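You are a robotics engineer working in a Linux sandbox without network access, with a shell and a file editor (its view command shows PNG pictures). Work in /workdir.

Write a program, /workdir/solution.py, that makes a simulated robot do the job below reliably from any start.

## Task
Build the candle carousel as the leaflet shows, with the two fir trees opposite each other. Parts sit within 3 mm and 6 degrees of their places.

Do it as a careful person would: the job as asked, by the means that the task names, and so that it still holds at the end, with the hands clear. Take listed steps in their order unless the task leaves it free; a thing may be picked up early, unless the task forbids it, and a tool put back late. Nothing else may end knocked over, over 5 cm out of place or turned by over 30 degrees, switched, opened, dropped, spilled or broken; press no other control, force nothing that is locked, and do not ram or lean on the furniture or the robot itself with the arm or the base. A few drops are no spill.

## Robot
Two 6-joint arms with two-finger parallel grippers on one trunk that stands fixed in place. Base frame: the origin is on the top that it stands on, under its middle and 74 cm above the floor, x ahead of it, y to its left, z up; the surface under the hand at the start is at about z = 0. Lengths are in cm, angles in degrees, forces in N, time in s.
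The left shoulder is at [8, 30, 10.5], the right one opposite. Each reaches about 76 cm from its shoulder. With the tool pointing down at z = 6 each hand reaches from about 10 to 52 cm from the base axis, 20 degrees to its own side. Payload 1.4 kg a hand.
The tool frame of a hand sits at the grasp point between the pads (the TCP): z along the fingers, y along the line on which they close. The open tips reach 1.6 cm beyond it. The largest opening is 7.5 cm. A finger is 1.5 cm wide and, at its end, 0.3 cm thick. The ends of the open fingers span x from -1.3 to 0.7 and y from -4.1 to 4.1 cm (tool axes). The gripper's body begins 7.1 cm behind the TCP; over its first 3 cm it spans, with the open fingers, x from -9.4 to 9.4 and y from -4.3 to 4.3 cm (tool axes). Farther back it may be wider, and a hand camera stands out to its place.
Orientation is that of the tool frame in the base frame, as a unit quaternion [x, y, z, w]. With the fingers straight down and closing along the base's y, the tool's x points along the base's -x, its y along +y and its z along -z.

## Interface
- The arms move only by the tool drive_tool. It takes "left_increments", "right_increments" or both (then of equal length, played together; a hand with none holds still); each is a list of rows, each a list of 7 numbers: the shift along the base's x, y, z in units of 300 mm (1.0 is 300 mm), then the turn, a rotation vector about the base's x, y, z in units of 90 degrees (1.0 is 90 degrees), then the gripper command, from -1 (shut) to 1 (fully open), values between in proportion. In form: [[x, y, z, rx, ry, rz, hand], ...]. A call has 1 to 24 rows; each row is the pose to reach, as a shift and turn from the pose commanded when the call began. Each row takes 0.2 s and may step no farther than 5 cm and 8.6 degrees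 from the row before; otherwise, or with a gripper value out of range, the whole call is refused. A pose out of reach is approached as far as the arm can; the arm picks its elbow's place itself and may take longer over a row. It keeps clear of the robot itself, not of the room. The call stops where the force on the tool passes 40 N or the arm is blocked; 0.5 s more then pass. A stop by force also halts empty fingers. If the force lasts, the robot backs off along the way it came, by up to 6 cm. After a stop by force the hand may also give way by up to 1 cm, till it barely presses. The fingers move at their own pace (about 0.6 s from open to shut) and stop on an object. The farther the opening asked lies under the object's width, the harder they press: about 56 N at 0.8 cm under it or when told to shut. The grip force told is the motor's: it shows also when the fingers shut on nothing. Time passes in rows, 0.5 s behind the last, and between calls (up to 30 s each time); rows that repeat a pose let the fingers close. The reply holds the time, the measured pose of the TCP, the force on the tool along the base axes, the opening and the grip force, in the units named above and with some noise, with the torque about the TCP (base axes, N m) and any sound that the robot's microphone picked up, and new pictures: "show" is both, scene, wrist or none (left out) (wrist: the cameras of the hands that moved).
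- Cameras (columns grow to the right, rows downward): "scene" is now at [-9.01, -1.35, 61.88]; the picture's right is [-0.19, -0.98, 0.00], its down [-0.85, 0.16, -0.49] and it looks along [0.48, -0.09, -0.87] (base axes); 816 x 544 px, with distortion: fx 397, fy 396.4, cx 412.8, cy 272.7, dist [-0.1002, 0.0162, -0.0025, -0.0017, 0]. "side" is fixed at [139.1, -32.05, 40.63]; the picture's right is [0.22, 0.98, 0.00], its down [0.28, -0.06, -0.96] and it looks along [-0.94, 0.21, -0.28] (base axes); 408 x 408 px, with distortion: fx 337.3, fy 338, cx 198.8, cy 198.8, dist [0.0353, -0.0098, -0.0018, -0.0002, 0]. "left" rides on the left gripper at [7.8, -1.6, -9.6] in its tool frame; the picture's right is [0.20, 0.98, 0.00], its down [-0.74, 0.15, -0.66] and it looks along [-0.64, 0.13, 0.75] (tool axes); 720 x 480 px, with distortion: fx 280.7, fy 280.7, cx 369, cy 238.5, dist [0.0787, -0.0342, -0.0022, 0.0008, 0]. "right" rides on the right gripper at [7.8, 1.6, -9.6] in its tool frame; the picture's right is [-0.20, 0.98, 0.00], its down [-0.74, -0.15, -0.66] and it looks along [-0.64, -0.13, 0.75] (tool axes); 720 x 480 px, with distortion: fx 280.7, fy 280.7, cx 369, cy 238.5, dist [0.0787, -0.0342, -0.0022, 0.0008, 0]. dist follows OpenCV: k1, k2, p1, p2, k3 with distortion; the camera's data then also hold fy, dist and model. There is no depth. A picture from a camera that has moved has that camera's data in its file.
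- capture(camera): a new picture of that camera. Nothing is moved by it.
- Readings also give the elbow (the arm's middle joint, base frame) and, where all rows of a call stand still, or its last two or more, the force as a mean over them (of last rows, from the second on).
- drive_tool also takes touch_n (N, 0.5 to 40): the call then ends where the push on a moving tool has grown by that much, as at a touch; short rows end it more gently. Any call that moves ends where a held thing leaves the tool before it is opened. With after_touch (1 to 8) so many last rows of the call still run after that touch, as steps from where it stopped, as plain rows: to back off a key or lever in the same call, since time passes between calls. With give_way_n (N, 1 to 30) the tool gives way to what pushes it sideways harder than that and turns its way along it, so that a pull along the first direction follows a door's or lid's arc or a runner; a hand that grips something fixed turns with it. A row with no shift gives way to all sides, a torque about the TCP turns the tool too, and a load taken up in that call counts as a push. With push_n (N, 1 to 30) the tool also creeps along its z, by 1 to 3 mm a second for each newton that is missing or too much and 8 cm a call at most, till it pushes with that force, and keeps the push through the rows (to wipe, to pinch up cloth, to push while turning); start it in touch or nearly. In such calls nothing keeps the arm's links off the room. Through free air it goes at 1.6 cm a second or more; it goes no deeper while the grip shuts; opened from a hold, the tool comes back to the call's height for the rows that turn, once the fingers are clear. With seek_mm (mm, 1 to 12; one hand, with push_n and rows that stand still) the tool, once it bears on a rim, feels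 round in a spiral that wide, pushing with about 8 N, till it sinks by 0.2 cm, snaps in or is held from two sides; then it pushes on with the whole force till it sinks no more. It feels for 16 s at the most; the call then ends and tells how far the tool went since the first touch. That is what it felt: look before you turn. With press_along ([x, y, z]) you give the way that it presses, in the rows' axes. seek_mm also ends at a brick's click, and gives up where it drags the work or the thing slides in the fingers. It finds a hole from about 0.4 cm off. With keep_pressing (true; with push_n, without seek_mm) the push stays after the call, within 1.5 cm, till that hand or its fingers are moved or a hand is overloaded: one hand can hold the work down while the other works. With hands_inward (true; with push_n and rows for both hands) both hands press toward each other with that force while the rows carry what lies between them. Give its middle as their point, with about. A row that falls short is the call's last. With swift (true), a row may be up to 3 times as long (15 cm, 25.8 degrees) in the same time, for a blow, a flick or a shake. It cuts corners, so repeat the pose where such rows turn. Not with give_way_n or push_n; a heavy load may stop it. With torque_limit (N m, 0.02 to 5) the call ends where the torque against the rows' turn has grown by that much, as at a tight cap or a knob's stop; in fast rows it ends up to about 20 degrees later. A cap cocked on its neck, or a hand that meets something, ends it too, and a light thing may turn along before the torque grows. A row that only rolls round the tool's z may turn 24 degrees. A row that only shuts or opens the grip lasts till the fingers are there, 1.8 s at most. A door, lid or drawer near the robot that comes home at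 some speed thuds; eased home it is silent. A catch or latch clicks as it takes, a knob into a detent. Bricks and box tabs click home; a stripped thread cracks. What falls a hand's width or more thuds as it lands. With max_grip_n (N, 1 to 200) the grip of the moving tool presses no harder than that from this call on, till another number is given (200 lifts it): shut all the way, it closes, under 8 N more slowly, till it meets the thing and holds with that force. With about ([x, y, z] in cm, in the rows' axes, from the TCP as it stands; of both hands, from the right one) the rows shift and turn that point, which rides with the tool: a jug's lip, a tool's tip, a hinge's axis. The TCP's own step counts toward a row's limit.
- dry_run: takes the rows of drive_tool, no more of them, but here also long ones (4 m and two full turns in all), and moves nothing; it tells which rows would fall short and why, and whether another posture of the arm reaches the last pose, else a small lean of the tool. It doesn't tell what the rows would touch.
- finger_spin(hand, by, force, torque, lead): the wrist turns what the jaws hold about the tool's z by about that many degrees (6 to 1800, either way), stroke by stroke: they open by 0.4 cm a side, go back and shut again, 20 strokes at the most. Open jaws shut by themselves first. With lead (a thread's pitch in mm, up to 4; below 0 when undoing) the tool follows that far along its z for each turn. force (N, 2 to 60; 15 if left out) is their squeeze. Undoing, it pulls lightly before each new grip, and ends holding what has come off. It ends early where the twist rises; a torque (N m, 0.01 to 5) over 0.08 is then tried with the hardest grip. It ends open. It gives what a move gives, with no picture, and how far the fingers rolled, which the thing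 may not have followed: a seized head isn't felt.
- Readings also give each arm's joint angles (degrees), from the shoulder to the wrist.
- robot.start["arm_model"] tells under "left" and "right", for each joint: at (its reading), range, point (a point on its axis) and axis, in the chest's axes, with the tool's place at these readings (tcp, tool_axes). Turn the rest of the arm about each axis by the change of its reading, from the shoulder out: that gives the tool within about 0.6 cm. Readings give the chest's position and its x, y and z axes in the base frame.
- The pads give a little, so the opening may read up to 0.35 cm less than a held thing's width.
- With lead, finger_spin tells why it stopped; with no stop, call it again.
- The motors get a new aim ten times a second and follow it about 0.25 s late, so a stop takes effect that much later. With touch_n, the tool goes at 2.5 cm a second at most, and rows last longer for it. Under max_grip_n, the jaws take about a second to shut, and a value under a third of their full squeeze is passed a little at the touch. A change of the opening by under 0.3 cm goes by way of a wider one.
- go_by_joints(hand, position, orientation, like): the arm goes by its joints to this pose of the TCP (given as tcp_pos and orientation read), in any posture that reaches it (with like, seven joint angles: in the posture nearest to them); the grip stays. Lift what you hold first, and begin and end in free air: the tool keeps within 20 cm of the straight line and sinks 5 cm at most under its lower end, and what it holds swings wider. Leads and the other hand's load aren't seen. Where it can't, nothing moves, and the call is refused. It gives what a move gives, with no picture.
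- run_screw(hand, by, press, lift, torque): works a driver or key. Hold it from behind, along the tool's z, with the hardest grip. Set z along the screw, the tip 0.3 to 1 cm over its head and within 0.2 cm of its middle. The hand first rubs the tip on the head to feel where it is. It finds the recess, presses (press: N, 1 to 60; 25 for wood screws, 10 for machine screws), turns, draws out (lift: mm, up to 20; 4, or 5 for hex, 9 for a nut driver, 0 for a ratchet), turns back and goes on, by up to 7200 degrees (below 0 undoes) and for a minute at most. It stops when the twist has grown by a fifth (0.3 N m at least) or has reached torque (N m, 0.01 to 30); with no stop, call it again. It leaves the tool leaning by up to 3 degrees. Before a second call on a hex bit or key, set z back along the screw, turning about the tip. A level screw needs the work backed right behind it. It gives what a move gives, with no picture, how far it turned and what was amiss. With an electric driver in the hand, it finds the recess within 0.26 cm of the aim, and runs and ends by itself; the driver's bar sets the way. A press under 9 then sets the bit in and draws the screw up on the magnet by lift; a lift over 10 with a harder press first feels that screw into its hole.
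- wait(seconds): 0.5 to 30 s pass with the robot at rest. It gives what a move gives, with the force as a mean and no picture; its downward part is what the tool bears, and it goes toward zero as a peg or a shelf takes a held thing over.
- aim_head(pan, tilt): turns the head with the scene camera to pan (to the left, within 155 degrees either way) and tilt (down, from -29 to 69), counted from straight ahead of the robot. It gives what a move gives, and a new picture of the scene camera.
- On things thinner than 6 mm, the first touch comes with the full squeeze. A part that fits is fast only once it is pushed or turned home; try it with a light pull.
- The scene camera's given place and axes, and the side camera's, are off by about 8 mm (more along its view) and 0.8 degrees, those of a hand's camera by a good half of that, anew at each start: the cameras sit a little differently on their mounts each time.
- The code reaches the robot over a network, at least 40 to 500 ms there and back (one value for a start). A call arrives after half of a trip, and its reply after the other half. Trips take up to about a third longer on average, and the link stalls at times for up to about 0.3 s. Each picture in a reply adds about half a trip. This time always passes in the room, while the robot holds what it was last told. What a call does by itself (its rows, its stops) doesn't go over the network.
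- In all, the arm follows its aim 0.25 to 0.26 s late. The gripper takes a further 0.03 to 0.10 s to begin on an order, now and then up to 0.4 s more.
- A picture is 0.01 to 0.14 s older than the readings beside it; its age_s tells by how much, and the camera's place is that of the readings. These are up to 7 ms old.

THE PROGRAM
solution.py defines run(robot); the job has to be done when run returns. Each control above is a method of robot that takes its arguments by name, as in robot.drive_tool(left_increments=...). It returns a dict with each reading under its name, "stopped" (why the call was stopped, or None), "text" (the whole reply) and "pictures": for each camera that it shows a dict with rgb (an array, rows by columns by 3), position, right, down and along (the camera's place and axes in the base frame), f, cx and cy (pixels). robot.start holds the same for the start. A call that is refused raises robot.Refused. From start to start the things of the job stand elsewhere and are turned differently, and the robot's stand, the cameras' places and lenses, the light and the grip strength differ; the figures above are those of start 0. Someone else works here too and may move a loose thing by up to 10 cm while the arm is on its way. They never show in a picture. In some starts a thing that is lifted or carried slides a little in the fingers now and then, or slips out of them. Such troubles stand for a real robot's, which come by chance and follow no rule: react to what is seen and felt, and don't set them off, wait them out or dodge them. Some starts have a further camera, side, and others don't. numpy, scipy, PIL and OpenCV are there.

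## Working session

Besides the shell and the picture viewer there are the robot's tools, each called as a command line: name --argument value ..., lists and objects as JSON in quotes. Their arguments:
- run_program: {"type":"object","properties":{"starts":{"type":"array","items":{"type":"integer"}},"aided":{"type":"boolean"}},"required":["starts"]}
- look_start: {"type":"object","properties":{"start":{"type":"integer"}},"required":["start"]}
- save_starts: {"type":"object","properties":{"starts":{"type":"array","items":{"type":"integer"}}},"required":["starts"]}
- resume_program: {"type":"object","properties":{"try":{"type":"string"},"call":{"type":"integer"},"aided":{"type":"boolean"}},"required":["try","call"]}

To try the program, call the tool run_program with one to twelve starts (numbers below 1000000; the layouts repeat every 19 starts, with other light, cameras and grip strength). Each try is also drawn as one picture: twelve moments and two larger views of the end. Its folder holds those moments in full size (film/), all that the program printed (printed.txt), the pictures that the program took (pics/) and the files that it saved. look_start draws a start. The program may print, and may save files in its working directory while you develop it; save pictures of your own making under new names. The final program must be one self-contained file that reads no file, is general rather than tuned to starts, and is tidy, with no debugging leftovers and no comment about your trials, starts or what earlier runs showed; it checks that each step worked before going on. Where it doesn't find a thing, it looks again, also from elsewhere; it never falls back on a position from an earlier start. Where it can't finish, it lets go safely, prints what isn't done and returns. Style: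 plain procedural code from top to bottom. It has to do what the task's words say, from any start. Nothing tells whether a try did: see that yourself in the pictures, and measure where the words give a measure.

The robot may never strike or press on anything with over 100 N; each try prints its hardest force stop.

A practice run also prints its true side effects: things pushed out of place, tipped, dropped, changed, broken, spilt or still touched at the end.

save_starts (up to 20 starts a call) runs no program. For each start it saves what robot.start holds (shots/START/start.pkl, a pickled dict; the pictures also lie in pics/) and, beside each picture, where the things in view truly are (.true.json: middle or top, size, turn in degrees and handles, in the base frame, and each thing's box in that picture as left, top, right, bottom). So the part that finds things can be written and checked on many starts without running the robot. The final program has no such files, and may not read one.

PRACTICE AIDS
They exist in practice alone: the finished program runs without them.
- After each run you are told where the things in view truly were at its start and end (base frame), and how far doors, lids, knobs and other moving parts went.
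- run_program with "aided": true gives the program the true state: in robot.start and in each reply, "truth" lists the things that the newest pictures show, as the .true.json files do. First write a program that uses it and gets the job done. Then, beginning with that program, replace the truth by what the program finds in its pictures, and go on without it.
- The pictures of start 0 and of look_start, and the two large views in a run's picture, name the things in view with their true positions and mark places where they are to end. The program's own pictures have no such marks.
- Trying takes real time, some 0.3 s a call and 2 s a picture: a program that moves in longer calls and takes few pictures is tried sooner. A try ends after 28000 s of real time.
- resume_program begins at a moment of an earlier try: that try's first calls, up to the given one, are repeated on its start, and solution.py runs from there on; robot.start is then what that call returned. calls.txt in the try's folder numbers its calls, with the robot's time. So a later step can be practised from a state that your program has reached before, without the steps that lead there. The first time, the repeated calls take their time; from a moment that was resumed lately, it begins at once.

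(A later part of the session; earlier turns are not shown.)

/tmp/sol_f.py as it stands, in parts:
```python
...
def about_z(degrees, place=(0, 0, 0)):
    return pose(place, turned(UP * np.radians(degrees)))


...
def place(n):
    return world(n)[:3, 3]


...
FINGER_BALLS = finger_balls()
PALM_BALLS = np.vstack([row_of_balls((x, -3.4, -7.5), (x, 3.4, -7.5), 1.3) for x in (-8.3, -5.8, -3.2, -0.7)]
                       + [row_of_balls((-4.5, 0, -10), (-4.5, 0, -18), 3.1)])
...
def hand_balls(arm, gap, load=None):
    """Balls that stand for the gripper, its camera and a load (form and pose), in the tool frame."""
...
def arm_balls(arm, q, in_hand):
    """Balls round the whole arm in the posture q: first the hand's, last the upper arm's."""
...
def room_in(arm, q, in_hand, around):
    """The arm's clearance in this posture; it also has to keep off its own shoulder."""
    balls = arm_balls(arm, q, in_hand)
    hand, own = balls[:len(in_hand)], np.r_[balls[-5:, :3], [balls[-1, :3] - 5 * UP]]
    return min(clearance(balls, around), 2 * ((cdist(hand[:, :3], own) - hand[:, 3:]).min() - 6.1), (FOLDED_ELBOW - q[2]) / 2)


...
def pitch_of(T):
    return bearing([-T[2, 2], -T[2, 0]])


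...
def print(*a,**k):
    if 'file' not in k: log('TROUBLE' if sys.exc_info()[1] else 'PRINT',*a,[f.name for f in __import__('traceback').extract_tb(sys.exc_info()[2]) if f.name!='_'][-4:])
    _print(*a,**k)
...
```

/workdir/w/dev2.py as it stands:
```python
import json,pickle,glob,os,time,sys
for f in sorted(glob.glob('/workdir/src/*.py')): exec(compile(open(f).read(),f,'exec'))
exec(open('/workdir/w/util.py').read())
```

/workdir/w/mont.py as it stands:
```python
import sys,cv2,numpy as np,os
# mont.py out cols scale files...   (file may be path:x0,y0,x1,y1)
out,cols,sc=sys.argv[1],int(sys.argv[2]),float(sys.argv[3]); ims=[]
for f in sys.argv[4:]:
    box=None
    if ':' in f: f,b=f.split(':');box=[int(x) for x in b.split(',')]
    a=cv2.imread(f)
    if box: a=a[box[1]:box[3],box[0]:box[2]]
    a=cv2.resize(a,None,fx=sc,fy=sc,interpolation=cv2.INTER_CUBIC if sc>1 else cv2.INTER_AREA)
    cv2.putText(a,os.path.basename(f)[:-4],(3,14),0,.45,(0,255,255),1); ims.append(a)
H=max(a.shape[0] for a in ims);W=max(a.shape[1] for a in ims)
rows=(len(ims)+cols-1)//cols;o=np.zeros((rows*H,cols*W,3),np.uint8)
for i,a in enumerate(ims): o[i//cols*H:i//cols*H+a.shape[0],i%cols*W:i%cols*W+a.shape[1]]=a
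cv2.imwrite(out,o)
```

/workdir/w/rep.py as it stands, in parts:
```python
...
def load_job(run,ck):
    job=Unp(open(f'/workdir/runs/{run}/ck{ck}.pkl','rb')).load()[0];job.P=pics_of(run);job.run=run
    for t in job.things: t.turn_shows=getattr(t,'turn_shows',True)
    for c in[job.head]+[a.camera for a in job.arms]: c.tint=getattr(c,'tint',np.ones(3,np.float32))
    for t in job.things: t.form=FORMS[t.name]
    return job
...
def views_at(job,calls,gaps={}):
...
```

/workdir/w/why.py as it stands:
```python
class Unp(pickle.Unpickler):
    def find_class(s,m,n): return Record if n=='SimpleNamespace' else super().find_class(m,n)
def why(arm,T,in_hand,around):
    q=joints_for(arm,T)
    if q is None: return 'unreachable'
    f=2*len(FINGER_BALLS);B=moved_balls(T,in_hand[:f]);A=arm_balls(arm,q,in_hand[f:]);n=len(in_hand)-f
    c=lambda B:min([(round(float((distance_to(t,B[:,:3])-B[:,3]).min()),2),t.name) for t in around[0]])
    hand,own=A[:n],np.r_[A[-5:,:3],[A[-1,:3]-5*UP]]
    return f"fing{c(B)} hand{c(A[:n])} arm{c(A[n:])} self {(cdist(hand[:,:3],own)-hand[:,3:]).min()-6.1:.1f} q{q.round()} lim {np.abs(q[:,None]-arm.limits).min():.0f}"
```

```bash
cd /workdir; for s in 203 308 315; do echo == $s; grep -h 'PLAN vane\|SITS vane\|SLID\|SWUNG hub\|LEAVE\|pitches' runs/027_start$s/log.txt | awk -F'[][]' '$2>=500' | cut -c1-170; done
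```

```text
== 203
[530] pitches (np.float64(46.0), np.float64(70.0)) upright at 52.0
[555] PLAN vane [ 54.8 -22.8] right pitch 48 turn 0 at 1.6 put 0 room 0.71 seat [ 39.8 -11.9]
[574] SWUNG hub left -7 [-0.09  0.11] true sway hub [0. 0.] bar [ 0.  -0.1]
[574] pitches (np.float64(37.5), np.float64(66.0)) upright at 46.7
[594] SITS vane b0.11 z0.02 a3.6  t 861.9 real 2897
[594] LEAVE [ 0.19 -0.05] true sway hub [0.3 0. ] bar [0.2 0. ]
[596] PLAN vane [ 59.7 -27.7] right pitch 48 turn 0 at 1.6 put 0 room 0.62 seat [ 41.7 -11.8]
[615] SWUNG hub left -59 [-0.15 -0.48] true sway hub [-0.3 -0.6] bar [-0.2 -0.3]
[615] pitches (np.float64(36.0), np.float64(66.0)) upright at 47.1
[640] SITS vane b0.02 z0.02 a2.8  t 927.8 real 3217
[640] LEAVE [-0.08  0.17] true sway hub [0.  0.1] bar [0. 0.]
[642] SLIDE vane [ 64.67 -32.62   1.12] [ 58.63 -27.35   1.12] <[41.0, -9.9, 2.8] 135 t0 [0.7, 4.8]>
[687] SLID [ 58.51 -28.8    1.12] [37.41 -2.74  0.7 ] 132.3 [35.31 -4.81  0.7 ] <[36.2, -4.8, 2.8] 132 t0 [0.7, 4.8]> <[35.6, -5.7, 21.0] 67 t5 [18.2, 23.8]>
[687] PLAN vane [ 58.5 -28.8] right pitch 48 turn 0 at 1.6 put 0 room 0.71 seat [36.6 -6.5]
[707] SWUNG hub left -52 [-0.46 -0.76] true sway hub [-0.6 -0.9] bar [-0.4 -0.5]
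[707] pitches (np.float64(31.5), np.float64(66.0)) upright at 46.3
[726] SITS vane b0.03 z0.05 a3.9  t 1084.6 real 3844
[726] LEAVE [-0.03  0.03] true sway hub [0. 0.] bar [ 0.  -0.1]
[728] PLAN vane [59.9 -8.7] right pitch 48 turn 0 at 1.6 put 0 room 0.71 seat [36.9 -6.5]
[748] SWUNG hub left -60 [-0.34 -0.27] true sway hub [-0.8 -0.4] bar [-0.5 -0.3]
[748] pitches (np.float64(33.0), np.float64(66.0)) upright at 48.2
[773] SITS vane b0.13 z0.13 a2.6  t 1155.5 real 4186
[773] LEAVE [0.05 0.29] true sway hub [0.  0.3] bar [0.  0.1]
[775] PLAN vane [ 64.6 -13.9] right pitch 48 turn 0 at 1.6 put 0 room 0.71 seat [37.1 -6.2]
[796] SWUNG hub left -64 [-0.11  0.33] true sway hub [-0.6 -0.1] bar [-0.4 -0.1]
[796] pitches (np.float64(31.5), np.float64(66.0)) upright at 49.1
[1065] pitches (np.float64(37.5), np.float64(43.5)) upright at 49.2
[1092] PLAN vane [ 64.5 -14.1] right pitch 44 turn 0 at 2.4 put 0 room 1.36 seat [33.9 -6.7]
[1109] PLAN vane [ 62.7 -15.1] right pitch 44 turn 0 at 1.6 put 0 room 1.6 seat [33.9 -6.7]
[1111] SLIDE vane [ 65.01 -13.95   0.7 ] [ 64.33 -12.18   0.7 ] <[36.1, -4.8, 2.8] 132 t0 [0.7, 4.8]>
[1150] SLID [ 64.39 -13.04   0.7 ] [36.83 -1.74  0.7 ] 132.1 [34.71 -3.91  0.7 ] <[35.6, -3.8, 2.8] 132 t0 [0.7, 4.8]> <[35.0, -3.1, 21.0] -107 t6 [18.2, 23.9]>
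[1150] SLIDE vane [ 64.39 -13.04   0.7 ] [ 63.63 -12.89   0.7 ] <[35.6, -3.8, 2.8] 132 t0 [0.7, 4.8]>
[1150] SLID [ 64.39 -13.04   0.7 ] [36.83 -1.74  0.7 ] 132.1 [34.71 -3.91  0.7 ] <[35.6, -3.8, 2.8] 132 t0 [0.7, 4.8]> <[35.0, -3.1, 21.0] -107 t6 [18.2, 23.9]>
[1150] SLIDE vane [ 64.39 -13.04   0.7 ] [ 62.92 -13.6    0.7 ] <[35.6, -3.8, 2.8] 132 t0 [0.7, 4.8]>
[1165] SLID [ 63.42 -14.01   0.7 ] [36.08 -2.17  0.7 ] 131.0 [33.92 -4.29  0.7 ] <[34.8, -4.2, 2.8] 131 t0 [0.7, 4.8]> <[34.4, -3.4, 21.0] -108 t6 [18.2, 23.9]>
[1165] SLIDE vane [ 63.42 -14.01   0.7 ] [ 62.22 -14.31   0.7 ] <[34.8, -4.2, 2.8] 131 t0 [0.7, 4.8]>
[1180] SLID [ 62.42 -14.87   0.7 ] [35.33 -2.47  0.7 ] 129.8 [33.13 -4.55  0.7 ] <[34.0, -4.4, 2.8] 130 t0 [0.7, 4.8]> <[33.9, -3.5, 21.0] -109 t6 [18.2, 23.9]>
[1180] SLIDE vane [ 62.42 -14.87   0.7 ] [ 64.33 -12.18   0.7 ] <[34.0, -4.4, 2.8] 130 t0 [0.7, 4.8]>
[1196] SLID [ 62.44 -14.84   0.7 ] [35.34 -2.46  0.7 ] 129.9 [33.14 -4.54  0.7 ] <[34.0, -4.4, 2.8] 130 t0 [0.7, 4.8]> <[34.0, -3.5, 21.0] -109 t6 [18.2, 23.9]>
[1196] SLIDE vane [ 62.44 -14.84   0.7 ] [ 63.63 -12.89   0.7 ] <[34.0, -4.4, 2.8] 130 t0 [0.7, 4.8]>
[1213] SLID [ 62.46 -14.81   0.7 ] [35.36 -2.44  0.7 ] 129.9 [33.16 -4.52  0.7 ] <[34.1, -4.4, 2.8] 130 t0 [0.7, 4.8]> <[34.2, -3.4, 21.0] -109 t6 [18.2, 23.9]>
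[1213] SLIDE vane [ 62.46 -14.81   0.7 ] [ 62.92 -13.6    0.7 ] <[34.1, -4.4, 2.8] 130 t0 [0.7, 4.8]>
[1239] SLID [ 62.49 -14.72   0.7 ] [35.38 -2.38  0.7 ] 129.9 [33.18 -4.46  0.7 ] <[34.1, -4.4, 2.8] 130 t0 [0.7, 4.8]> <[34.2, -3.4, 21.0] -109 t6 [18.2, 23.9]>
[1239] SLIDE vane [ 62.49 -14.72   0.7 ] [ 62.22 -14.31   0.7 ] <[34.1, -4.4, 2.8] 130 t0 [0.7, 4.8]>
[1239] SLID [ 62.49 -14.72   0.7 ] [35.38 -2.38  0.7 ] 129.9 [33.18 -4.46  0.7 ] <[34.1, -4.4, 2.8] 130 t0 [0.7, 4.8]> <[34.2, -3.4, 21.0] -109 t6 [18.2, 23.9]>
[1239] SLIDE vane [ 62.49 -14.72   0.7 ] [ 64.33 -12.18   0.7 ] <[34.1, -4.4, 2.8] 130 t0 [0.7, 4.8]>
[1255] SLID [ 62.52 -14.67   0.7 ] [35.4  -2.35  0.7 ] 130.0 [33.2  -4.43  0.7 ] <[34.1, -4.3, 2.8] 130 t0 [0.7, 4.8]> <[34.2, -3.3, 21.0] -109 t6 [18.2, 23.9]>
[1255] SLIDE vane [ 62.52 -14.67   0.7 ] [ 63.63 -12.89   0.7 ] <[34.1, -4.3, 2.8] 130 t0 [0.7, 4.8]>
[1272] SLID [ 62.56 -14.63   0.7 ] [35.42 -2.33  0.7 ] 130.0 [33.23 -4.41  0.7 ] <[34.1, -4.3, 2.8] 130 t0 [0.7, 4.8]> <[34.2, -3.3, 21.0] -109 t6 [18.2, 23.9]>
[1272] SLIDE vane [ 62.56 -14.63   0.7 ] [ 62.92 -13.6    0.7 ] <[34.1, -4.3, 2.8] 130 t0 [0.7, 4.8]>
[1298] SLID [ 62.59 -14.56   0.7 ] [35.44 -2.28  0.7 ] 130.1 [33.25 -4.37  0.7 ] <[34.1, -4.3, 2.8] 130 t0 [0.7, 4.8]> <[34.3, -3.3, 21.0] -109 t6 [18.2, 23.9]>
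[1298] SLIDE vane [ 62.59 -14.56   0.7 ] [ 62.22 -14.31   0.7 ] <[34.1, -4.3, 2.8] 130 t0 [0.7, 4.8]>
[1298] SLID [ 62.59 -14.56   0.7 ] [35.44 -2.28  0.7 ] 130.1 [33.25 -4.37  0.7 ] <[34.1, -4.3, 2.8] 130 t0 [0.7, 4.8]> <[34.3, -3.3, 21.0] -109 t6 [18.2, 23.9]>
[1298] SLIDE vane [ 62.59 -14.56   0.7 ] [ 64.33 -12.18   0.7 ] <[34.1, -4.3, 2.8] 130 t0 [0.7, 4.8]>
[1314] SLID [ 62.6  -14.54   0.7 ] [35.46 -2.27  0.7 ] 130.1 [33.27 -4.36  0.7 ] <[34.1, -4.3, 2.8] 130 t0 [0.7, 4.8]> <[34.3, -3.3, 21.0] -109 t6 [18.2, 23.9]>
[1314] SLIDE vane [ 62.6  -14.54   0.7 ] [ 63.63 -12.89   0.7 ] <[34.1, -4.3, 2.8] 130 t0 [0.7, 4.8]>
[1333] SLID [ 62.63 -14.5    0.7 ] [35.48 -2.24  0.7 ] 130.1 [33.29 -4.33  0.7 ] <[34.2, -4.2, 2.8] 130 t0 [0.7, 4.8]> <[34.3, -3.2, 21.0] -109 t6 [18.2, 23.9]>
[1333] SLIDE vane [ 62.63 -14.5    0.7 ] [ 62.92 -13.6    0.7 ] <[34.2, -4.2, 2.8] 130 t0 [0.7, 4.8]>
[1356] SLID [ 62.65 -14.45   0.7 ] [35.49 -2.21  0.7 ] 130.1 [33.3 -4.3  0.7] <[34.2, -4.2, 2.8] 130 t0 [0.7, 4.8]> <[34.3, -3.2, 21.0] -109 t6 [18.2, 23.9]>
[1356] SLIDE vane [ 62.65 -14.45   0.7 ] [ 62.22 -14.31   0.7 ] <[34.2, -4.2, 2.8] 130 t0 [0.7, 4.8]>
[1356] SLID [ 62.65 -14.45   0.7 ] [35.49 -2.21  0.7 ] 130.1 [33.3 -4.3  0.7] <[34.2, -4.2, 2.8] 130 t0 [0.7, 4.8]> <[34.3, -3.2, 21.0] -109 t6 [18.2, 23.9]>
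[1356] SLIDE vane [ 62.65 -14.45   0.7 ] [ 64.33 -12.18   0.7 ] <[34.2, -4.2, 2.8] 130 t0 [0.7, 4.8]>
[1371] SLID [ 62.66 -14.43   0.7 ] [35.5  -2.19  0.7 ] 130.1 [33.31 -4.28  0.7 ] <[34.2, -4.2, 2.8] 130 t0 [0.7, 4.8]> <[34.3, -3.2, 21.0] -109 t6 [18.2, 23.9]>
[1371] SLIDE vane [ 62.66 -14.43   0.7 ] [ 63.63 -12.89   0.7 ] <[34.2, -4.2, 2.8] 130 t0 [0.7, 4.8]>
[1390] SLID [ 62.68 -14.4    0.7 ] [35.51 -2.17  0.7 ] 130.2 [33.33 -4.26  0.7 ] <[34.2, -4.2, 2.8] 130 t0 [0.7, 4.8]> <[34.4, -3.2, 21.0] -109 t6 [18.2, 23.9]>
[1390] SLIDE vane [ 62.68 -14.4    0.7 ] [ 62.92 -13.6    0.7 ] <[34.2, -4.2, 2.8] 130 t0 [0.7, 4.8]>
[1410] SLID [ 62.66 -14.4    0.7 ] [35.5  -2.16  0.7 ] 130.2 [33.31 -4.26  0.7 ] <[34.2, -4.2, 2.8] 130 t0 [0.7, 4.8]> <[34.3, -3.2, 21.0] -109 t6 [18.2, 23.9]>
[1410] SLIDE vane [ 62.66 -14.4    0.7 ] [ 62.22 -14.31   0.7 ] <[34.2, -4.2, 2.8] 130 t0 [0.7, 4.8]>
[1410] SLID [ 62.66 -14.4    0.7 ] [35.5  -2.16  0.7 ] 130.2 [33.31 -4.26  0.7 ] <[34.2, -4.2, 2.8] 130 t0 [0.7, 4.8]> <[34.3, -3.2, 21.0] -109 t6 [18.2, 23.9]>
[1410] SLIDE mat [35.5  -2.16  0.7 ] [42.21 -7.73  0.7 ] <[34.2, -4.2, 2.8] 130 t0 [0.7, 4.8]>
[1423] SLID [35.53 -2.17  0.7 ] [35.53 -2.17  0.7 ] 130.2 [33.34 -4.26  0.7 ] <[34.2, -4.2, 2.8] 130 t0 [0.7, 4.8]> <[34.4, -3.2, 21.0] -109 t6 [18.2, 23.9]>
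== 308
[511] pitches (np.float64(43.5), np.float64(63.0)) upright at 44.6
[531] PLAN vane [ 55.7 -22.8] right pitch 48 turn 0 at 1.6 put 0 room 0.71 seat [ 40.3 -11.7]
[549] SWUNG hub left 6 [-0.09  0.05] true sway hub [0.1 0. ] bar [0.1 0. ]
[549] pitches (np.float64(34.5), np.float64(66.0)) upright at 47.4
[569] SITS vane b0.07 z0.02 a3.5  t 870.1 real 2899
[569] LEAVE [ 0.15 -0.06] true sway hub [ 0.2 -0.1] bar [0.1 0. ]
[571] PLAN vane [ 60.6 -27.7] right pitch 48 turn 0 at 1.6 put 0 room 0.71 seat [ 42.7 -11.6]
[590] SWUNG hub left -60 [ 0.24 -0.14] true sway hub [ 0.1 -0.2] bar [0.1 0. ]
[590] pitches (np.float64(33.0), np.float64(66.0)) upright at 47.0
[610] SITS vane b0.01 z0.01 a4.1  t 933.5 real 3197
[610] LEAVE [0.01 0.1 ] true sway hub [0.  0.1] bar [0.1 0. ]
[612] SLIDE vane [ 65.52 -32.71   1.12] [ 59.52 -27.39   1.12] <[41.0, -9.9, 2.8] 135 t0 [0.7, 4.8]>
[651] SLID [ 59.4  -28.46   1.12] [38.49 -2.23  0.7 ] 131.8 [36.34 -4.29  0.7 ] <[36.2, -4.4, 2.8] 132 t0 [0.7, 4.8]> <[35.4, -5.1, 21.0] 68 t5 [18.2, 23.9]>
[651] PLAN vane [ 59.4 -28.5] right pitch 48 turn 0 at 1.6 put 0 room 0.71 seat [37.6 -6. ]
[669] SWUNG hub left -51 [-0.54 -0.43] true sway hub [-0.8 -0.7] bar [-0.5 -0.5]
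[669] pitches (np.float64(31.5), np.float64(66.0)) upright at 48.6
[689] SITS vane b0.05 z0.03 a4.0  t 1075.6 real 3772
[689] LEAVE [-0.1  -0.03] true sway hub [-0.1 -0.1] bar [ 0.  -0.1]
[691] PLAN vane [60.9 -8.4] right pitch 48 turn 0 at 1.6 put 0 room 0.71 seat [37.9 -5.9]
[713] SWUNG hub left -62 [-0.33 -0.31] true sway hub [-0.8 -0.5] bar [-0.5 -0.4]
[713] pitches (np.float64(30.0), np.float64(66.0)) upright at 49.6
[834] SITS vane b0.11 z0.14 a2.5  t 1280.5 real 4873
[834] LEAVE [0.1  0.45] true sway hub [0.1 0.5] bar [0.1 0.3]
[836] PLAN vane [ 65.6 -13.6] right pitch 48 turn 0 at 1.6 put 0 room 0.71 seat [38.3 -5.3]
[858] SWUNG hub left -66 [0.02 0.49] true sway hub [-0.5  0. ] bar [-0.2  0. ]
[858] pitches (np.float64(30.0), np.float64(66.0)) upright at 46.6
[1097] SITS vane b0.10 z0.10 a3.6 <[35.6, -10.4, 21.6] -99 t2 [20.0, 23.1]> t 1628.9 real 6734
[1097] LEAVE [0.55 0.59] true sway hub [0.5 0.7] bar [0.4 0.5]
[1099] PLAN vane [ 70.2 -18.8] right pitch 48 turn 0 at 1.6 put 0 room 0.71 seat [38.7 -5.2]
[1121] SWUNG hub left -69 [0.42 1.06] true sway hub [-0.1  0.6] bar [0.  0.3]
[1121] pitches (np.float64(30.0), np.float64(66.0)) upright at 46.5
[1164] SITS vane b0.07 z0.05 a3.7 <[34.5, -10.3, 21.7] -107 t2 [20.2, 23.2]> <[29.9, -5.3, 21.7] -167 t1 [20.3, 23.2]> t 1728.1 real 7252
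[1164] LEAVE [0.39 0.79] true sway hub [0.3 0.6] bar [0.2 0.4]
[1166] SLIDE mat [38.49 -2.23  0.7 ] [43.26 -7.61  0.7 ] <[36.2, -4.4, 2.8] 132 t0 [0.7, 4.8]>
[1181] SLID [38.56 -2.22  0.7 ] [38.56 -2.22  0.7 ] 131.9 [36.38 -4.31  0.7 ] <[36.2, -4.4, 2.8] 132 t0 [0.7, 4.8]> <[36.7, -3.7, 21.0] -167 t3 [18.4, 23.7]>
[1181] SLIDE mat [38.56 -2.22  0.7 ] [43.26 -7.61  0.7 ] <[36.2, -4.4, 2.8] 132 t0 [0.7, 4.8]>
[1194] SLID [38.58 -2.23  0.7 ] [38.58 -2.23  0.7 ] 131.9 [36.39 -4.33  0.7 ] <[36.2, -4.5, 2.8] 132 t0 [0.7, 4.8]> <[36.8, -3.7, 21.0] -167 t3 [18.4, 23.7]>
[1194] SLIDE mat [38.58 -2.23  0.7 ] [43.26 -7.61  0.7 ] <[36.2, -4.5, 2.8] 132 t0 [0.7, 4.8]>
[1207] SLID [38.59 -2.25  0.7 ] [38.59 -2.25  0.7 ] 131.9 [36.4  -4.34  0.7 ] <[36.2, -4.5, 2.8] 132 t0 [0.7, 4.8]> <[36.8, -3.8, 21.0] -167 t3 [18.4, 23.7]>
[1207] SLIDE mat [38.59 -2.25  0.7 ] [43.26 -7.61  0.7 ] <[36.2, -4.5, 2.8] 132 t0 [0.7, 4.8]>
[1220] SLID [38.61 -2.26  0.7 ] [38.61 -2.26  0.7 ] 131.9 [36.42 -4.35  0.7 ] <[36.3, -4.5, 2.8] 132 t0 [0.7, 4.8]> <[36.8, -3.8, 21.0] -167 t3 [18.3, 23.7]>
== 315
[514] PLAN vane [ 55.2 -21.6] right pitch 48 turn 0 at 1.6 put 0 room 0.71 seat [ 40.1 -10.8]
[535] SWUNG hub left -5 [-0.09  0.07] true sway hub [0. 0.] bar [ 0.  -0.1]
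[535] pitches (np.float64(39.0), np.float64(66.0)) upright at 48.1
[555] SITS vane b0.09 z0.06 a3.3  t 889.3 real 2937
[555] LEAVE [ 0.01 -0.12] true sway hub [ 0.  -0.1] bar [ 0.  -0.1]
[557] PLAN vane [ 60.1 -26.5] right pitch 48 turn 0 at 1.6 put 0 room 0.71 seat [ 42.  -10.5]
[576] SWUNG hub left -60 [ 0.04 -0.18] true sway hub [ 0.  -0.2] bar [ 0.  -0.1]
[576] pitches (np.float64(37.5), np.float64(66.0)) upright at 47.5
[594] SITS vane b0.02 z0.04 a4.0  t 953.5 real 3228
[594] LEAVE [0.04 0.06] true sway hub [0.  0.1] bar [0.1 0. ]
[596] SLIDE vane [ 65.07 -31.49   1.12] [ 59.05 -26.19   1.12] <[41.0, -9.9, 2.8] 135 t0 [0.7, 4.8]>
[640] SLID [ 58.96 -27.18   1.12] [37.94 -1.05  0.7 ] 132.1 [35.84 -3.12  0.7 ] <[36.2, -4.4, 2.8] 132 t0 [0.7, 4.8]> <[35.5, -5.2, 21.0] 70 t5 [18.2, 23.9]>
[640] PLAN vane [ 59.  -27.2] right pitch 48 turn 0 at 1.6 put 0 room 0.71 seat [37.2 -4.9]
[660] SWUNG hub left -53 [-0.45 -0.57] true sway hub [-0.7 -0.8] bar [-0.5 -0.5]
[660] pitches (np.float64(33.0), np.float64(66.0)) upright at 45.8
[688] SITS vane b0.04 z0.06 a3.8  t 1125.9 real 3955
[688] LEAVE [-0.09  0.11] true sway hub [-0.1  0.1] bar [0.  0.1]
[690] PLAN vane [60.4 -7.1] right pitch 48 turn 0 at 1.6 put 0 room 0.71 seat [37.4 -4.6]
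[716] SWUNG hub left -61 [-0.44 -0.2 ] true sway hub [-1.  -0.4] bar [-0.7 -0.3]
[716] pitches (48, 48) upright at 47.2
[774] SITS vane b0.12 z0.14 a5.3  t 1258.5 real 4650
[774] LEAVE [0.15 0.57] true sway hub [0.1 0.7] bar [0.1 0.5]
[776] PLAN vane [ 65.1 -12.3] right pitch 48 turn 0 at 1.6 put 0 room 0.71 seat [37.7 -4. ]
[796] SWUNG hub left -66 [-0.11  0.82] true sway hub [-0.4  0.4] bar [-0.3  0.2]
[796] pitches (np.float64(33.0), np.float64(66.0)) upright at 49.0
[815] SITS vane b0.09 z0.07 a3.3 <[34.6, -11.0, 21.6] -105 t2 [20.0, 23.1]> t 1332.6 real 4982
[815] LEAVE [ 0.19 -0.11] true sway hub [0.1 0. ] bar [0.1 0. ]
[817] PLAN vane [ 69.8 -17.5] right pitch 48 turn 0 at 2.4 put 0 room 0.69 seat [37.6 -4.9]
[841] SWUNG hub left -64 [0.14 1.09] true sway hub [-0.2  1. ] bar [-0.2  0.6]
[841] pitches (np.float64(39.0), np.float64(66.0)) upright at 46.2
[860] SITS vane b0.06 z0.09 a2.8 <[34.2, -10.8, 21.6] -109 t3 [20.1, 23.2]> <[29.7, -5.7, 21.7] -169 t1 [20.3, 23.2]> t 1412.5 real 5333
[860] LEAVE [0.3  0.05] true sway hub [0.2 0. ] bar [0. 0.]
[862] SLIDE mat [37.94 -1.05  0.7 ] [42.74 -6.46  0.7 ] <[36.2, -4.4, 2.8] 132 t0 [0.7, 4.8]>
[876] SLID [37.99 -1.04  0.7 ] [37.99 -1.04  0.7 ] 132.2 [35.85 -3.19  0.7 ] <[36.2, -4.4, 2.8] 132 t0 [0.7, 4.8]> <[36.4, -4.4, 21.0] -169 t1 [18.6, 23.5]>
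[876] SLIDE mat [37.99 -1.04  0.7 ] [42.74 -6.46  0.7 ] <[36.2, -4.4, 2.8] 132 t0 [0.7, 4.8]>
[889] SLID [38.01 -1.05  0.7 ] [38.01 -1.05  0.7 ] 132.2 [35.87 -3.2   0.7 ] <[36.2, -4.4, 2.8] 132 t0 [0.7, 4.8]> <[36.4, -4.4, 21.0] -169 t1 [18.6, 23.5]>
[889] SLIDE mat [38.01 -1.05  0.7 ] [42.74 -6.46  0.7 ] <[36.2, -4.4, 2.8] 132 t0 [0.7, 4.8]>
[902] SLID [38.02 -1.06  0.7 ] [38.02 -1.06  0.7 ] 132.2 [35.89 -3.21  0.7 ] <[36.2, -4.4, 2.8] 132 t0 [0.7, 4.8]> <[36.4, -4.4, 21.0] -169 t1 [18.6, 23.5]>
[902] SLIDE mat [38.02 -1.06  0.7 ] [42.74 -6.46  0.7 ] <[36.2, -4.4, 2.8] 132 t0 [0.7, 4.8]>
[915] SLID [38.04 -1.07  0.7 ] [38.04 -1.07  0.7 ] 132.2 [35.9  -3.23  0.7 ] <[36.3, -4.4, 2.8] 132 t0 [0.7, 4.8]> <[36.5, -4.4, 21.0] -169 t1 [18.6, 23.5]>
```

```bash
cd /workdir; for s in 203 308 315; do echo == $s; grep -h 'follow feel_in\|SITS vane' runs/027_start$s/log.txt | cut -c1-100; done; sed -n 716,742p runs/027_start308/calls.txt | cut -c1-150; awk -F'[][]' '$2>=713 && $2<=745' runs/027_start308/log.txt | grep '^\[[0-9]*\] look ' | cut -c1-200
```

```text
== 203
[585] follow feel_in [-0.01  0.05 -0.03  0.18 -0.36  0.07] [-3.8, -0.3, -3.5]
[594] SITS vane b0.11 z0.02 a3.6  t 861.9 real 2897
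[630] follow feel_in [ 0.05  0.05  0.08  0.26 -0.22  0.  ] [-2.9, -0.6, -1.2]
[640] SITS vane b0.02 z0.02 a2.8  t 927.8 real 3217
[718] follow feel_in [-0.03  0.   -0.38 -0.14  0.03 -0.26] [-3.7, -0.8, -3.3]
[726] SITS vane b0.03 z0.05 a3.9  t 1084.6 real 3844
[764] follow feel_in [ 0.03  0.05  0.02 -0.09 -0.63 -0.12] [-2.9, -1.7, -3.0]
[773] SITS vane b0.13 z0.13 a2.6  t 1155.5 real 4186
[827] follow feel_in [ 0.59  0.16  0.27  0.08 -1.63 -0.6 ] [-4.3, -5.0, -4.6]
[860] follow feel_in [ 0.65  0.04  0.32  0.29 -1.79 -0.58] [-2.6, -1.1, -2.9]
[893] follow feel_in [ 0.44 -0.14  0.34 -0.01 -1.28 -0.89] [1.2, -2.2, -0.8]
[926] follow feel_in [ 0.54  0.11  0.32  0.07 -1.57 -0.53] [-2.4, -2.4, -4.0]
[959] follow feel_in [ 0.58  0.2   0.35  0.12 -1.71 -0.35] [-2.2, -0.7, -3.6]
[992] follow feel_in [ 0.58  0.05  0.31  0.22 -1.77 -0.51] [-2.6, -1.3, -2.6]
[1025] follow feel_in [ 0.47 -0.01  0.33 -0.22 -1.81 -0.63] [-2.0, -1.7, -3.2]
[1058] follow feel_in [ 0.61  0.08  0.32 -0.05 -2.02 -0.79] [-1.9, -2.1, -2.0]
[1085] follow feel_in [ 0.02 -0.   -0.04 -0.38  0.08 -0.3 ] [-15.5, -2.0, -1.8]
== 308
[560] follow feel_in [ 0.13  0.03  0.01 -0.17 -0.02 -0.11] [-5.7, -1.6, -4.9]
[569] SITS vane b0.07 z0.02 a3.5  t 870.1 real 2899
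[601] follow feel_in [ 0.05 -0.05 -0.03  0.15  0.07 -0.13] [-6.3, -0.9, -6.1]
[610] SITS vane b0.01 z0.01 a4.1  t 933.5 real 3197
[680] follow feel_in [-0.05  0.07 -0.15 -0.04 -0.26 -0.09] [-1.3, -1.6, -0.5]
[689] SITS vane b0.05 z0.03 a4.0  t 1075.6 real 3772
[738] follow feel_in [ 0.51  0.27  0.28  0.69 -1.47  0.21] [-1.7, -1.4, -0.9]
[771] follow feel_in [ 0.32  0.16  0.32  0.66 -1.27  0.07] [-2.3, -0.2, -2.2]
[804] follow feel_in [-0.6   0.19  0.27  0.55  0.83  0.52] [-2.2, -2.3, -1.9]
[821] follow feel_in [ 0.05  0.1   0.22  0.13 -0.38 -0.29] [-2.6, -1.5, -2.2]
[834] SITS vane b0.11 z0.14 a2.5  t 1280.5 real 4873
[889] follow feel_in [-0.02  0.07  0.17 -0.07 -0.44  0.04] [-2.7, -2.7, -3.5]
[922] follow feel_in [-0.19 -0.11  0.13 -0.25 -0.08  0.05] [-7.6, -4.4, -6.8]
[955] follow feel_in [-0.13 -0.21  0.07 -0.44  0.04 -0.26] [-6.9, -2.5, -6.4]
[988] follow feel_in [-0.23 -0.18  0.12 -0.51 -0.01 -0.05] [-5.9, -5.6, -6.0]
[1021] follow feel_in [-0.19 -0.22  0.15 -0.46 -0.38 -0.21] [-2.7, -3.8, -1.4]
[1054] follow feel_in [-0.36 -0.02  0.53  0.47 -0.26 -0.39] [-6.3, -4.7, -5.1]
[1087] follow feel_in [-0.09 -0.08  0.02 -0.26 -0.36 -0.19] [-7.8, -3.6, -7.5]
[1097] SITS vane b0.10 z0.10 a3.6 <[35.6, -10.4, 21.6] -99 t2 [20.0, 23.1]> t 1628.9 real 6734
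[1153] follow feel_in [-0.17  0.04  0.14  0.07 -0.27 -0.09] [-3.4, -2.5, -2.8]
[1164] SITS vane b0.07 z0.05 a3.7 <[34.5, -10.3, 21.7] -107 t2 [20.2, 23.2]> <[29.9, -5.3, 21.7] -16
== 315
[546] follow feel_in [ 0.03  0.08  0.15 -0.02 -0.09 -0.17] [-5.2, -1.7, -4.7]
[555] SITS vane b0.09 z0.06 a3.3  t 889.3 real 2937
[585] follow feel_in [0.01 0.02 0.07 0.11 0.03 0.16] [-2.7, 0.0, -2.1]
[594] SITS vane b0.02 z0.04 a4.0  t 953.5 real 3228
[675] follow feel_in [-0.11 -0.01  0.29  0.14 -0.76 -0.24] [-2.1, 0.2, -0.8]
[688] SITS vane b0.04 z0.06 a3.8  t 1125.9 real 3955
[747] follow feel_in [-0.09 -0.03  0.18 -0.25 -0.56  0.05] [-4.5, -3.8, -1.2]
[774] SITS vane b0.12 z0.14 a5.3  t 1258.5 real 4650
[806] follow feel_in [-0.    0.1   0.05  0.03  0.03 -0.  ] [-2.7, -1.6, -2.1]
[815] SITS vane b0.09 z0.07 a3.3 <[34.6, -11.0, 21.6] -105 t2 [20.0, 23.1]> t 1332.6 real 4982
[851] follow feel_in [-0.09 -0.03  0.03 -0.06  0.01 -0.14] [-3.4, -1.1, -3.1]
[860] SITS vane b0.06 z0.09 a2.8 <[34.2, -10.8, 21.6] -109 t3 [20.1, 23.2]> <[29.7, -5.7, 21.7] -169
716 1116.9 s capture
717 1121.3 s drive_tool
718 1122.2 s drive_tool
719 1122.3 s capture
720 1122.5 s capture
721 1125.0 s drive_tool
722 1125.8 s drive_tool
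723 1126.6 s drive_tool
724 1126.8 s capture
725 1127.0 s capture
726 1129.2 s drive_tool
727 1130.0 s drive_tool
728 1130.8 s drive_tool
729 1131.0 s capture
730 1131.2 s capture
731 1133.6 s drive_tool
732 1134.4 s drive_tool
733 1135.3 s drive_tool
734 1135.4 s capture
735 1135.6 s capture
736 1138.1 s drive_tool
737 1143.6 s drive_tool
738 1148.9 s drive_tool
739 1150.1 s drive_tool
740 1152.4 s drive_tool
741 1152.5 s capture
742 1152.7 s capture
[716] look look_at_load left found 416 of 817 moved [-0.01 -0.21  0.06  0.11 -0.02  0.1 ] rest [-0.01 -0.21  0.06  0.11 -0.02  0.1 ]
[716] look look_at_load right found 447 of 682 moved [-0.01  0.06 -0.07 -0.14 -0.22 -0.04] rest [-0.01  0.05 -0.06 -0.17 -0.15 -0.02]
[720] look look_at_seat left found 370 of 751 moved [ 0.   -0.03  0.02 -0.05 -0.01 -0.17] rest [-0.01 -0.23  0.08  0.07 -0.02 -0.07]
[720] look look_at_seat right found 535 of 852 moved [-0.05 -0.1  -0.03 -0.11  0.13 -0.11] rest [-0.05 -0.05 -0.09 -0.27 -0.02 -0.13]
[725] look look_at_seat left found 360 of 727 moved [-0.02  0.07 -0.01 -0.01  0.01  0.04] rest [-0.04 -0.15  0.07  0.05 -0.02 -0.03]
[725] look look_at_seat right found 536 of 859 moved [-0.05  0.02  0.03  0.05 -0.14  0.11] rest [-0.1  -0.02 -0.06 -0.22 -0.16 -0.02]
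[730] look look_at_seat left found 358 of 721 moved [-0.02  0.06 -0.01 -0.09  0.    0.11] rest [-0.06 -0.09  0.05 -0.04 -0.01  0.09]
[730] look look_at_seat right found 532 of 846 moved [ 0.   -0.04 -0.01  0.05  0.08 -0.  ] rest [-0.1  -0.06 -0.07 -0.17 -0.08 -0.02]
[735] look look_at_seat left found 360 of 722 moved [-0.    0.02 -0.02  0.01 -0.03  0.  ] rest [-0.06 -0.07  0.03 -0.03 -0.04  0.09]
[735] look look_at_seat right found 531 of 844 moved [ 0.01  0.02 -0.03  0.05  0.   -0.01] rest [-0.09 -0.04 -0.1  -0.12 -0.08 -0.03]
[742] look look_at left found 352 of 714 moved [-0.03  0.11  0.01  0.11 -0.01 -0.17] rest [-0.09  0.03  0.04  0.08 -0.05 -0.08]
[742] look look_at right found 471 of 748 moved [ 0.07 -0.1   0.05  0.06 -0.19 -0.07] rest [-0.02 -0.13 -0.05 -0.05 -0.26 -0.1 ]
```

```bash
cd /workdir; export OMP_NUM_THREADS=1; cat > /tmp/q1.py <<'E'
exec(open('/workdir/w/rep.py').read())
np.set_printoptions(precision=1,suppress=True)
for run,ck,calls in (('027_start308',691,[(715,716),(724,725),(734,735),(741,742),(817,818)]),('027_start308',836,[(885,886),(918,919),(1083,1084)]),('027_start203',775,[(823,824),(856,857)]),('027_start315',776,[(802,803)]),('027_start203',728,[(760,761)])):
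    job=load_job(run,ck)
    for c in calls:
        c=[k for k in range(c[0]-3,c[1]+4) if k in job.P][-2:]
        V,A=views_at(job,c,dict(left=1.44,right=1.09))
        L,R=job.arms
        BL,BR=[arm_balls(a,a.q,hand_balls(a,a.gap)) for a in job.arms]
        D=cdist(BL[:,:3],BR[:,:3])-BL[:,3:]-BR[:,3];i,j=np.unravel_index(D.argmin(),D.shape)
        print(run,c,'L',L.q,'R',R.q,'gap',round(D.min(),2),i,j,'own',[round(room_in(a,a.q,hand_balls(a,a.gap),([],np.array([[0,0,-99.,0]]))),2) for a in job.arms],place(R.hand),round(pitch_of(R.hand.T@about_z(0)),0))
print(R.limits, len(FINGER_BALLS),len(PALM_BALLS))
E
python3 /tmp/q1.py
```

```text
027_start308 [716, 719] L [ 38.    2.4  95.   23.8  53.1 -22. ] R [ 25.5  -5.7  90.7  53.9  56.3 -36.8] gap 2.06 70 0 own [3.0, 3.0] [35.2 -8.7 25. ] 51.0
027_start308 [724, 725] L [ 38.    2.4  95.   23.8  53.1 -22. ] R [ 27.1  -3.7  89.6  55.8  58.6 -34.6] gap 1.6 70 0 own [3.0, 3.0] [34.9 -8.3 24. ] 48.0
027_start308 [734, 735] L [ 38.    2.5  95.   23.8  53.1 -22. ] R [ 26.4  -3.9  90.5  54.7  57.3 -34.6] gap 1.59 70 0 own [3.0, 3.0] [35.1 -8.3 23.9] 49.0
027_start308 [741, 742] L [ 37.9   2.6  94.8  24.2  52.6 -22.5] R [ 26.2  -4.5  92.7  51.1  56.4 -35.3] gap 1.07 70 0 own [3.0, 3.0] [35.6 -7.9 23.6] 51.0
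027_start308 [817, 818] L [ 37.9   2.8  94.4  24.5  53.1 -22.8] R [ 24.6  -1.8  88.8  56.7  53.  -40.6] gap 1.55 70 0 own [3.0, 3.0] [35.6 -8.3 23.8] 50.0
027_start308 [885, 886] L [ 38.    2.6  94.8  23.8  54.1 -21.8] R [ 27.6   1.5  81.6  63.8  59.8 -37.5] gap 1.95 70 0 own [3.0, 3.0] [35.3 -8.5 24.2] 44.0
027_start308 [918, 919] L [ 37.8   2.8  94.4  24.3  54.2 -22.1] R [ 28.    3.4  79.2  65.7  60.  -38.8] gap 1.66 123 53 own [3.0, 3.0] [35.5 -8.2 24.2] 43.0
027_start308 [1083, 1084] L [ 37.8   2.9  94.3  24.2  54.4 -22.3] R [ 26.9   6.3  75.9  68.9  57.3 -43.7] gap 1.73 70 0 own [3.0, 3.0] [36.1 -8.2 24.1] 43.0
027_start203 [823, 824] L [ 38.    4.6  92.9  25.7  50.  -27.6] R [ 25.   -3.7  89.7  57.   56.1 -32.2] gap 1.55 70 0 own [3.0, 3.0] [33.8 -8.9 24.1] 48.0
027_start203 [856, 857] L [ 38.1   4.6  92.8  26.   49.7 -27.8] R [ 24.3  -4.3  91.   55.8  54.1 -32.4] gap 1.43 70 0 own [3.0, 3.0] [33.7 -8.8 24. ] 49.0
027_start315 [802, 803] L [ 37.5   3.7  94.5  25.   54.  -20.7] R [ 23.    1.6  83.8  63.1  52.3 -41.5] gap 2.21 70 0 own [3.0, 3.0] [35.  -8.  24.3] 48.0
027_start203 [760, 761] L [ 37.8   4.6  93.1  25.3  50.5 -27.8] R [ 22.8  -1.6  87.8  59.8  51.2 -38.4] gap 1.69 70 0 own [3.0, 3.0] [34.2 -9.  24. ] 49.0
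[[-148.  173.]
 [ -88.  118.]
 [   2.  175.]
 [ -88.   88.]
 [   2.  178.]
 [-118.  118.]] 70 32
```

```bash
cd /workdir; python3 w/mont.py w/a.png 2 1.0 runs/027_start308/v735l.jpg runs/027_start308/v735r.jpg runs/027_start203/v824l.jpg runs/027_start203/v824r.jpg; ls runs/027_start203/v82*
```

```text
runs/027_start203/v824l.jpg
runs/027_start203/v824r.jpg
```

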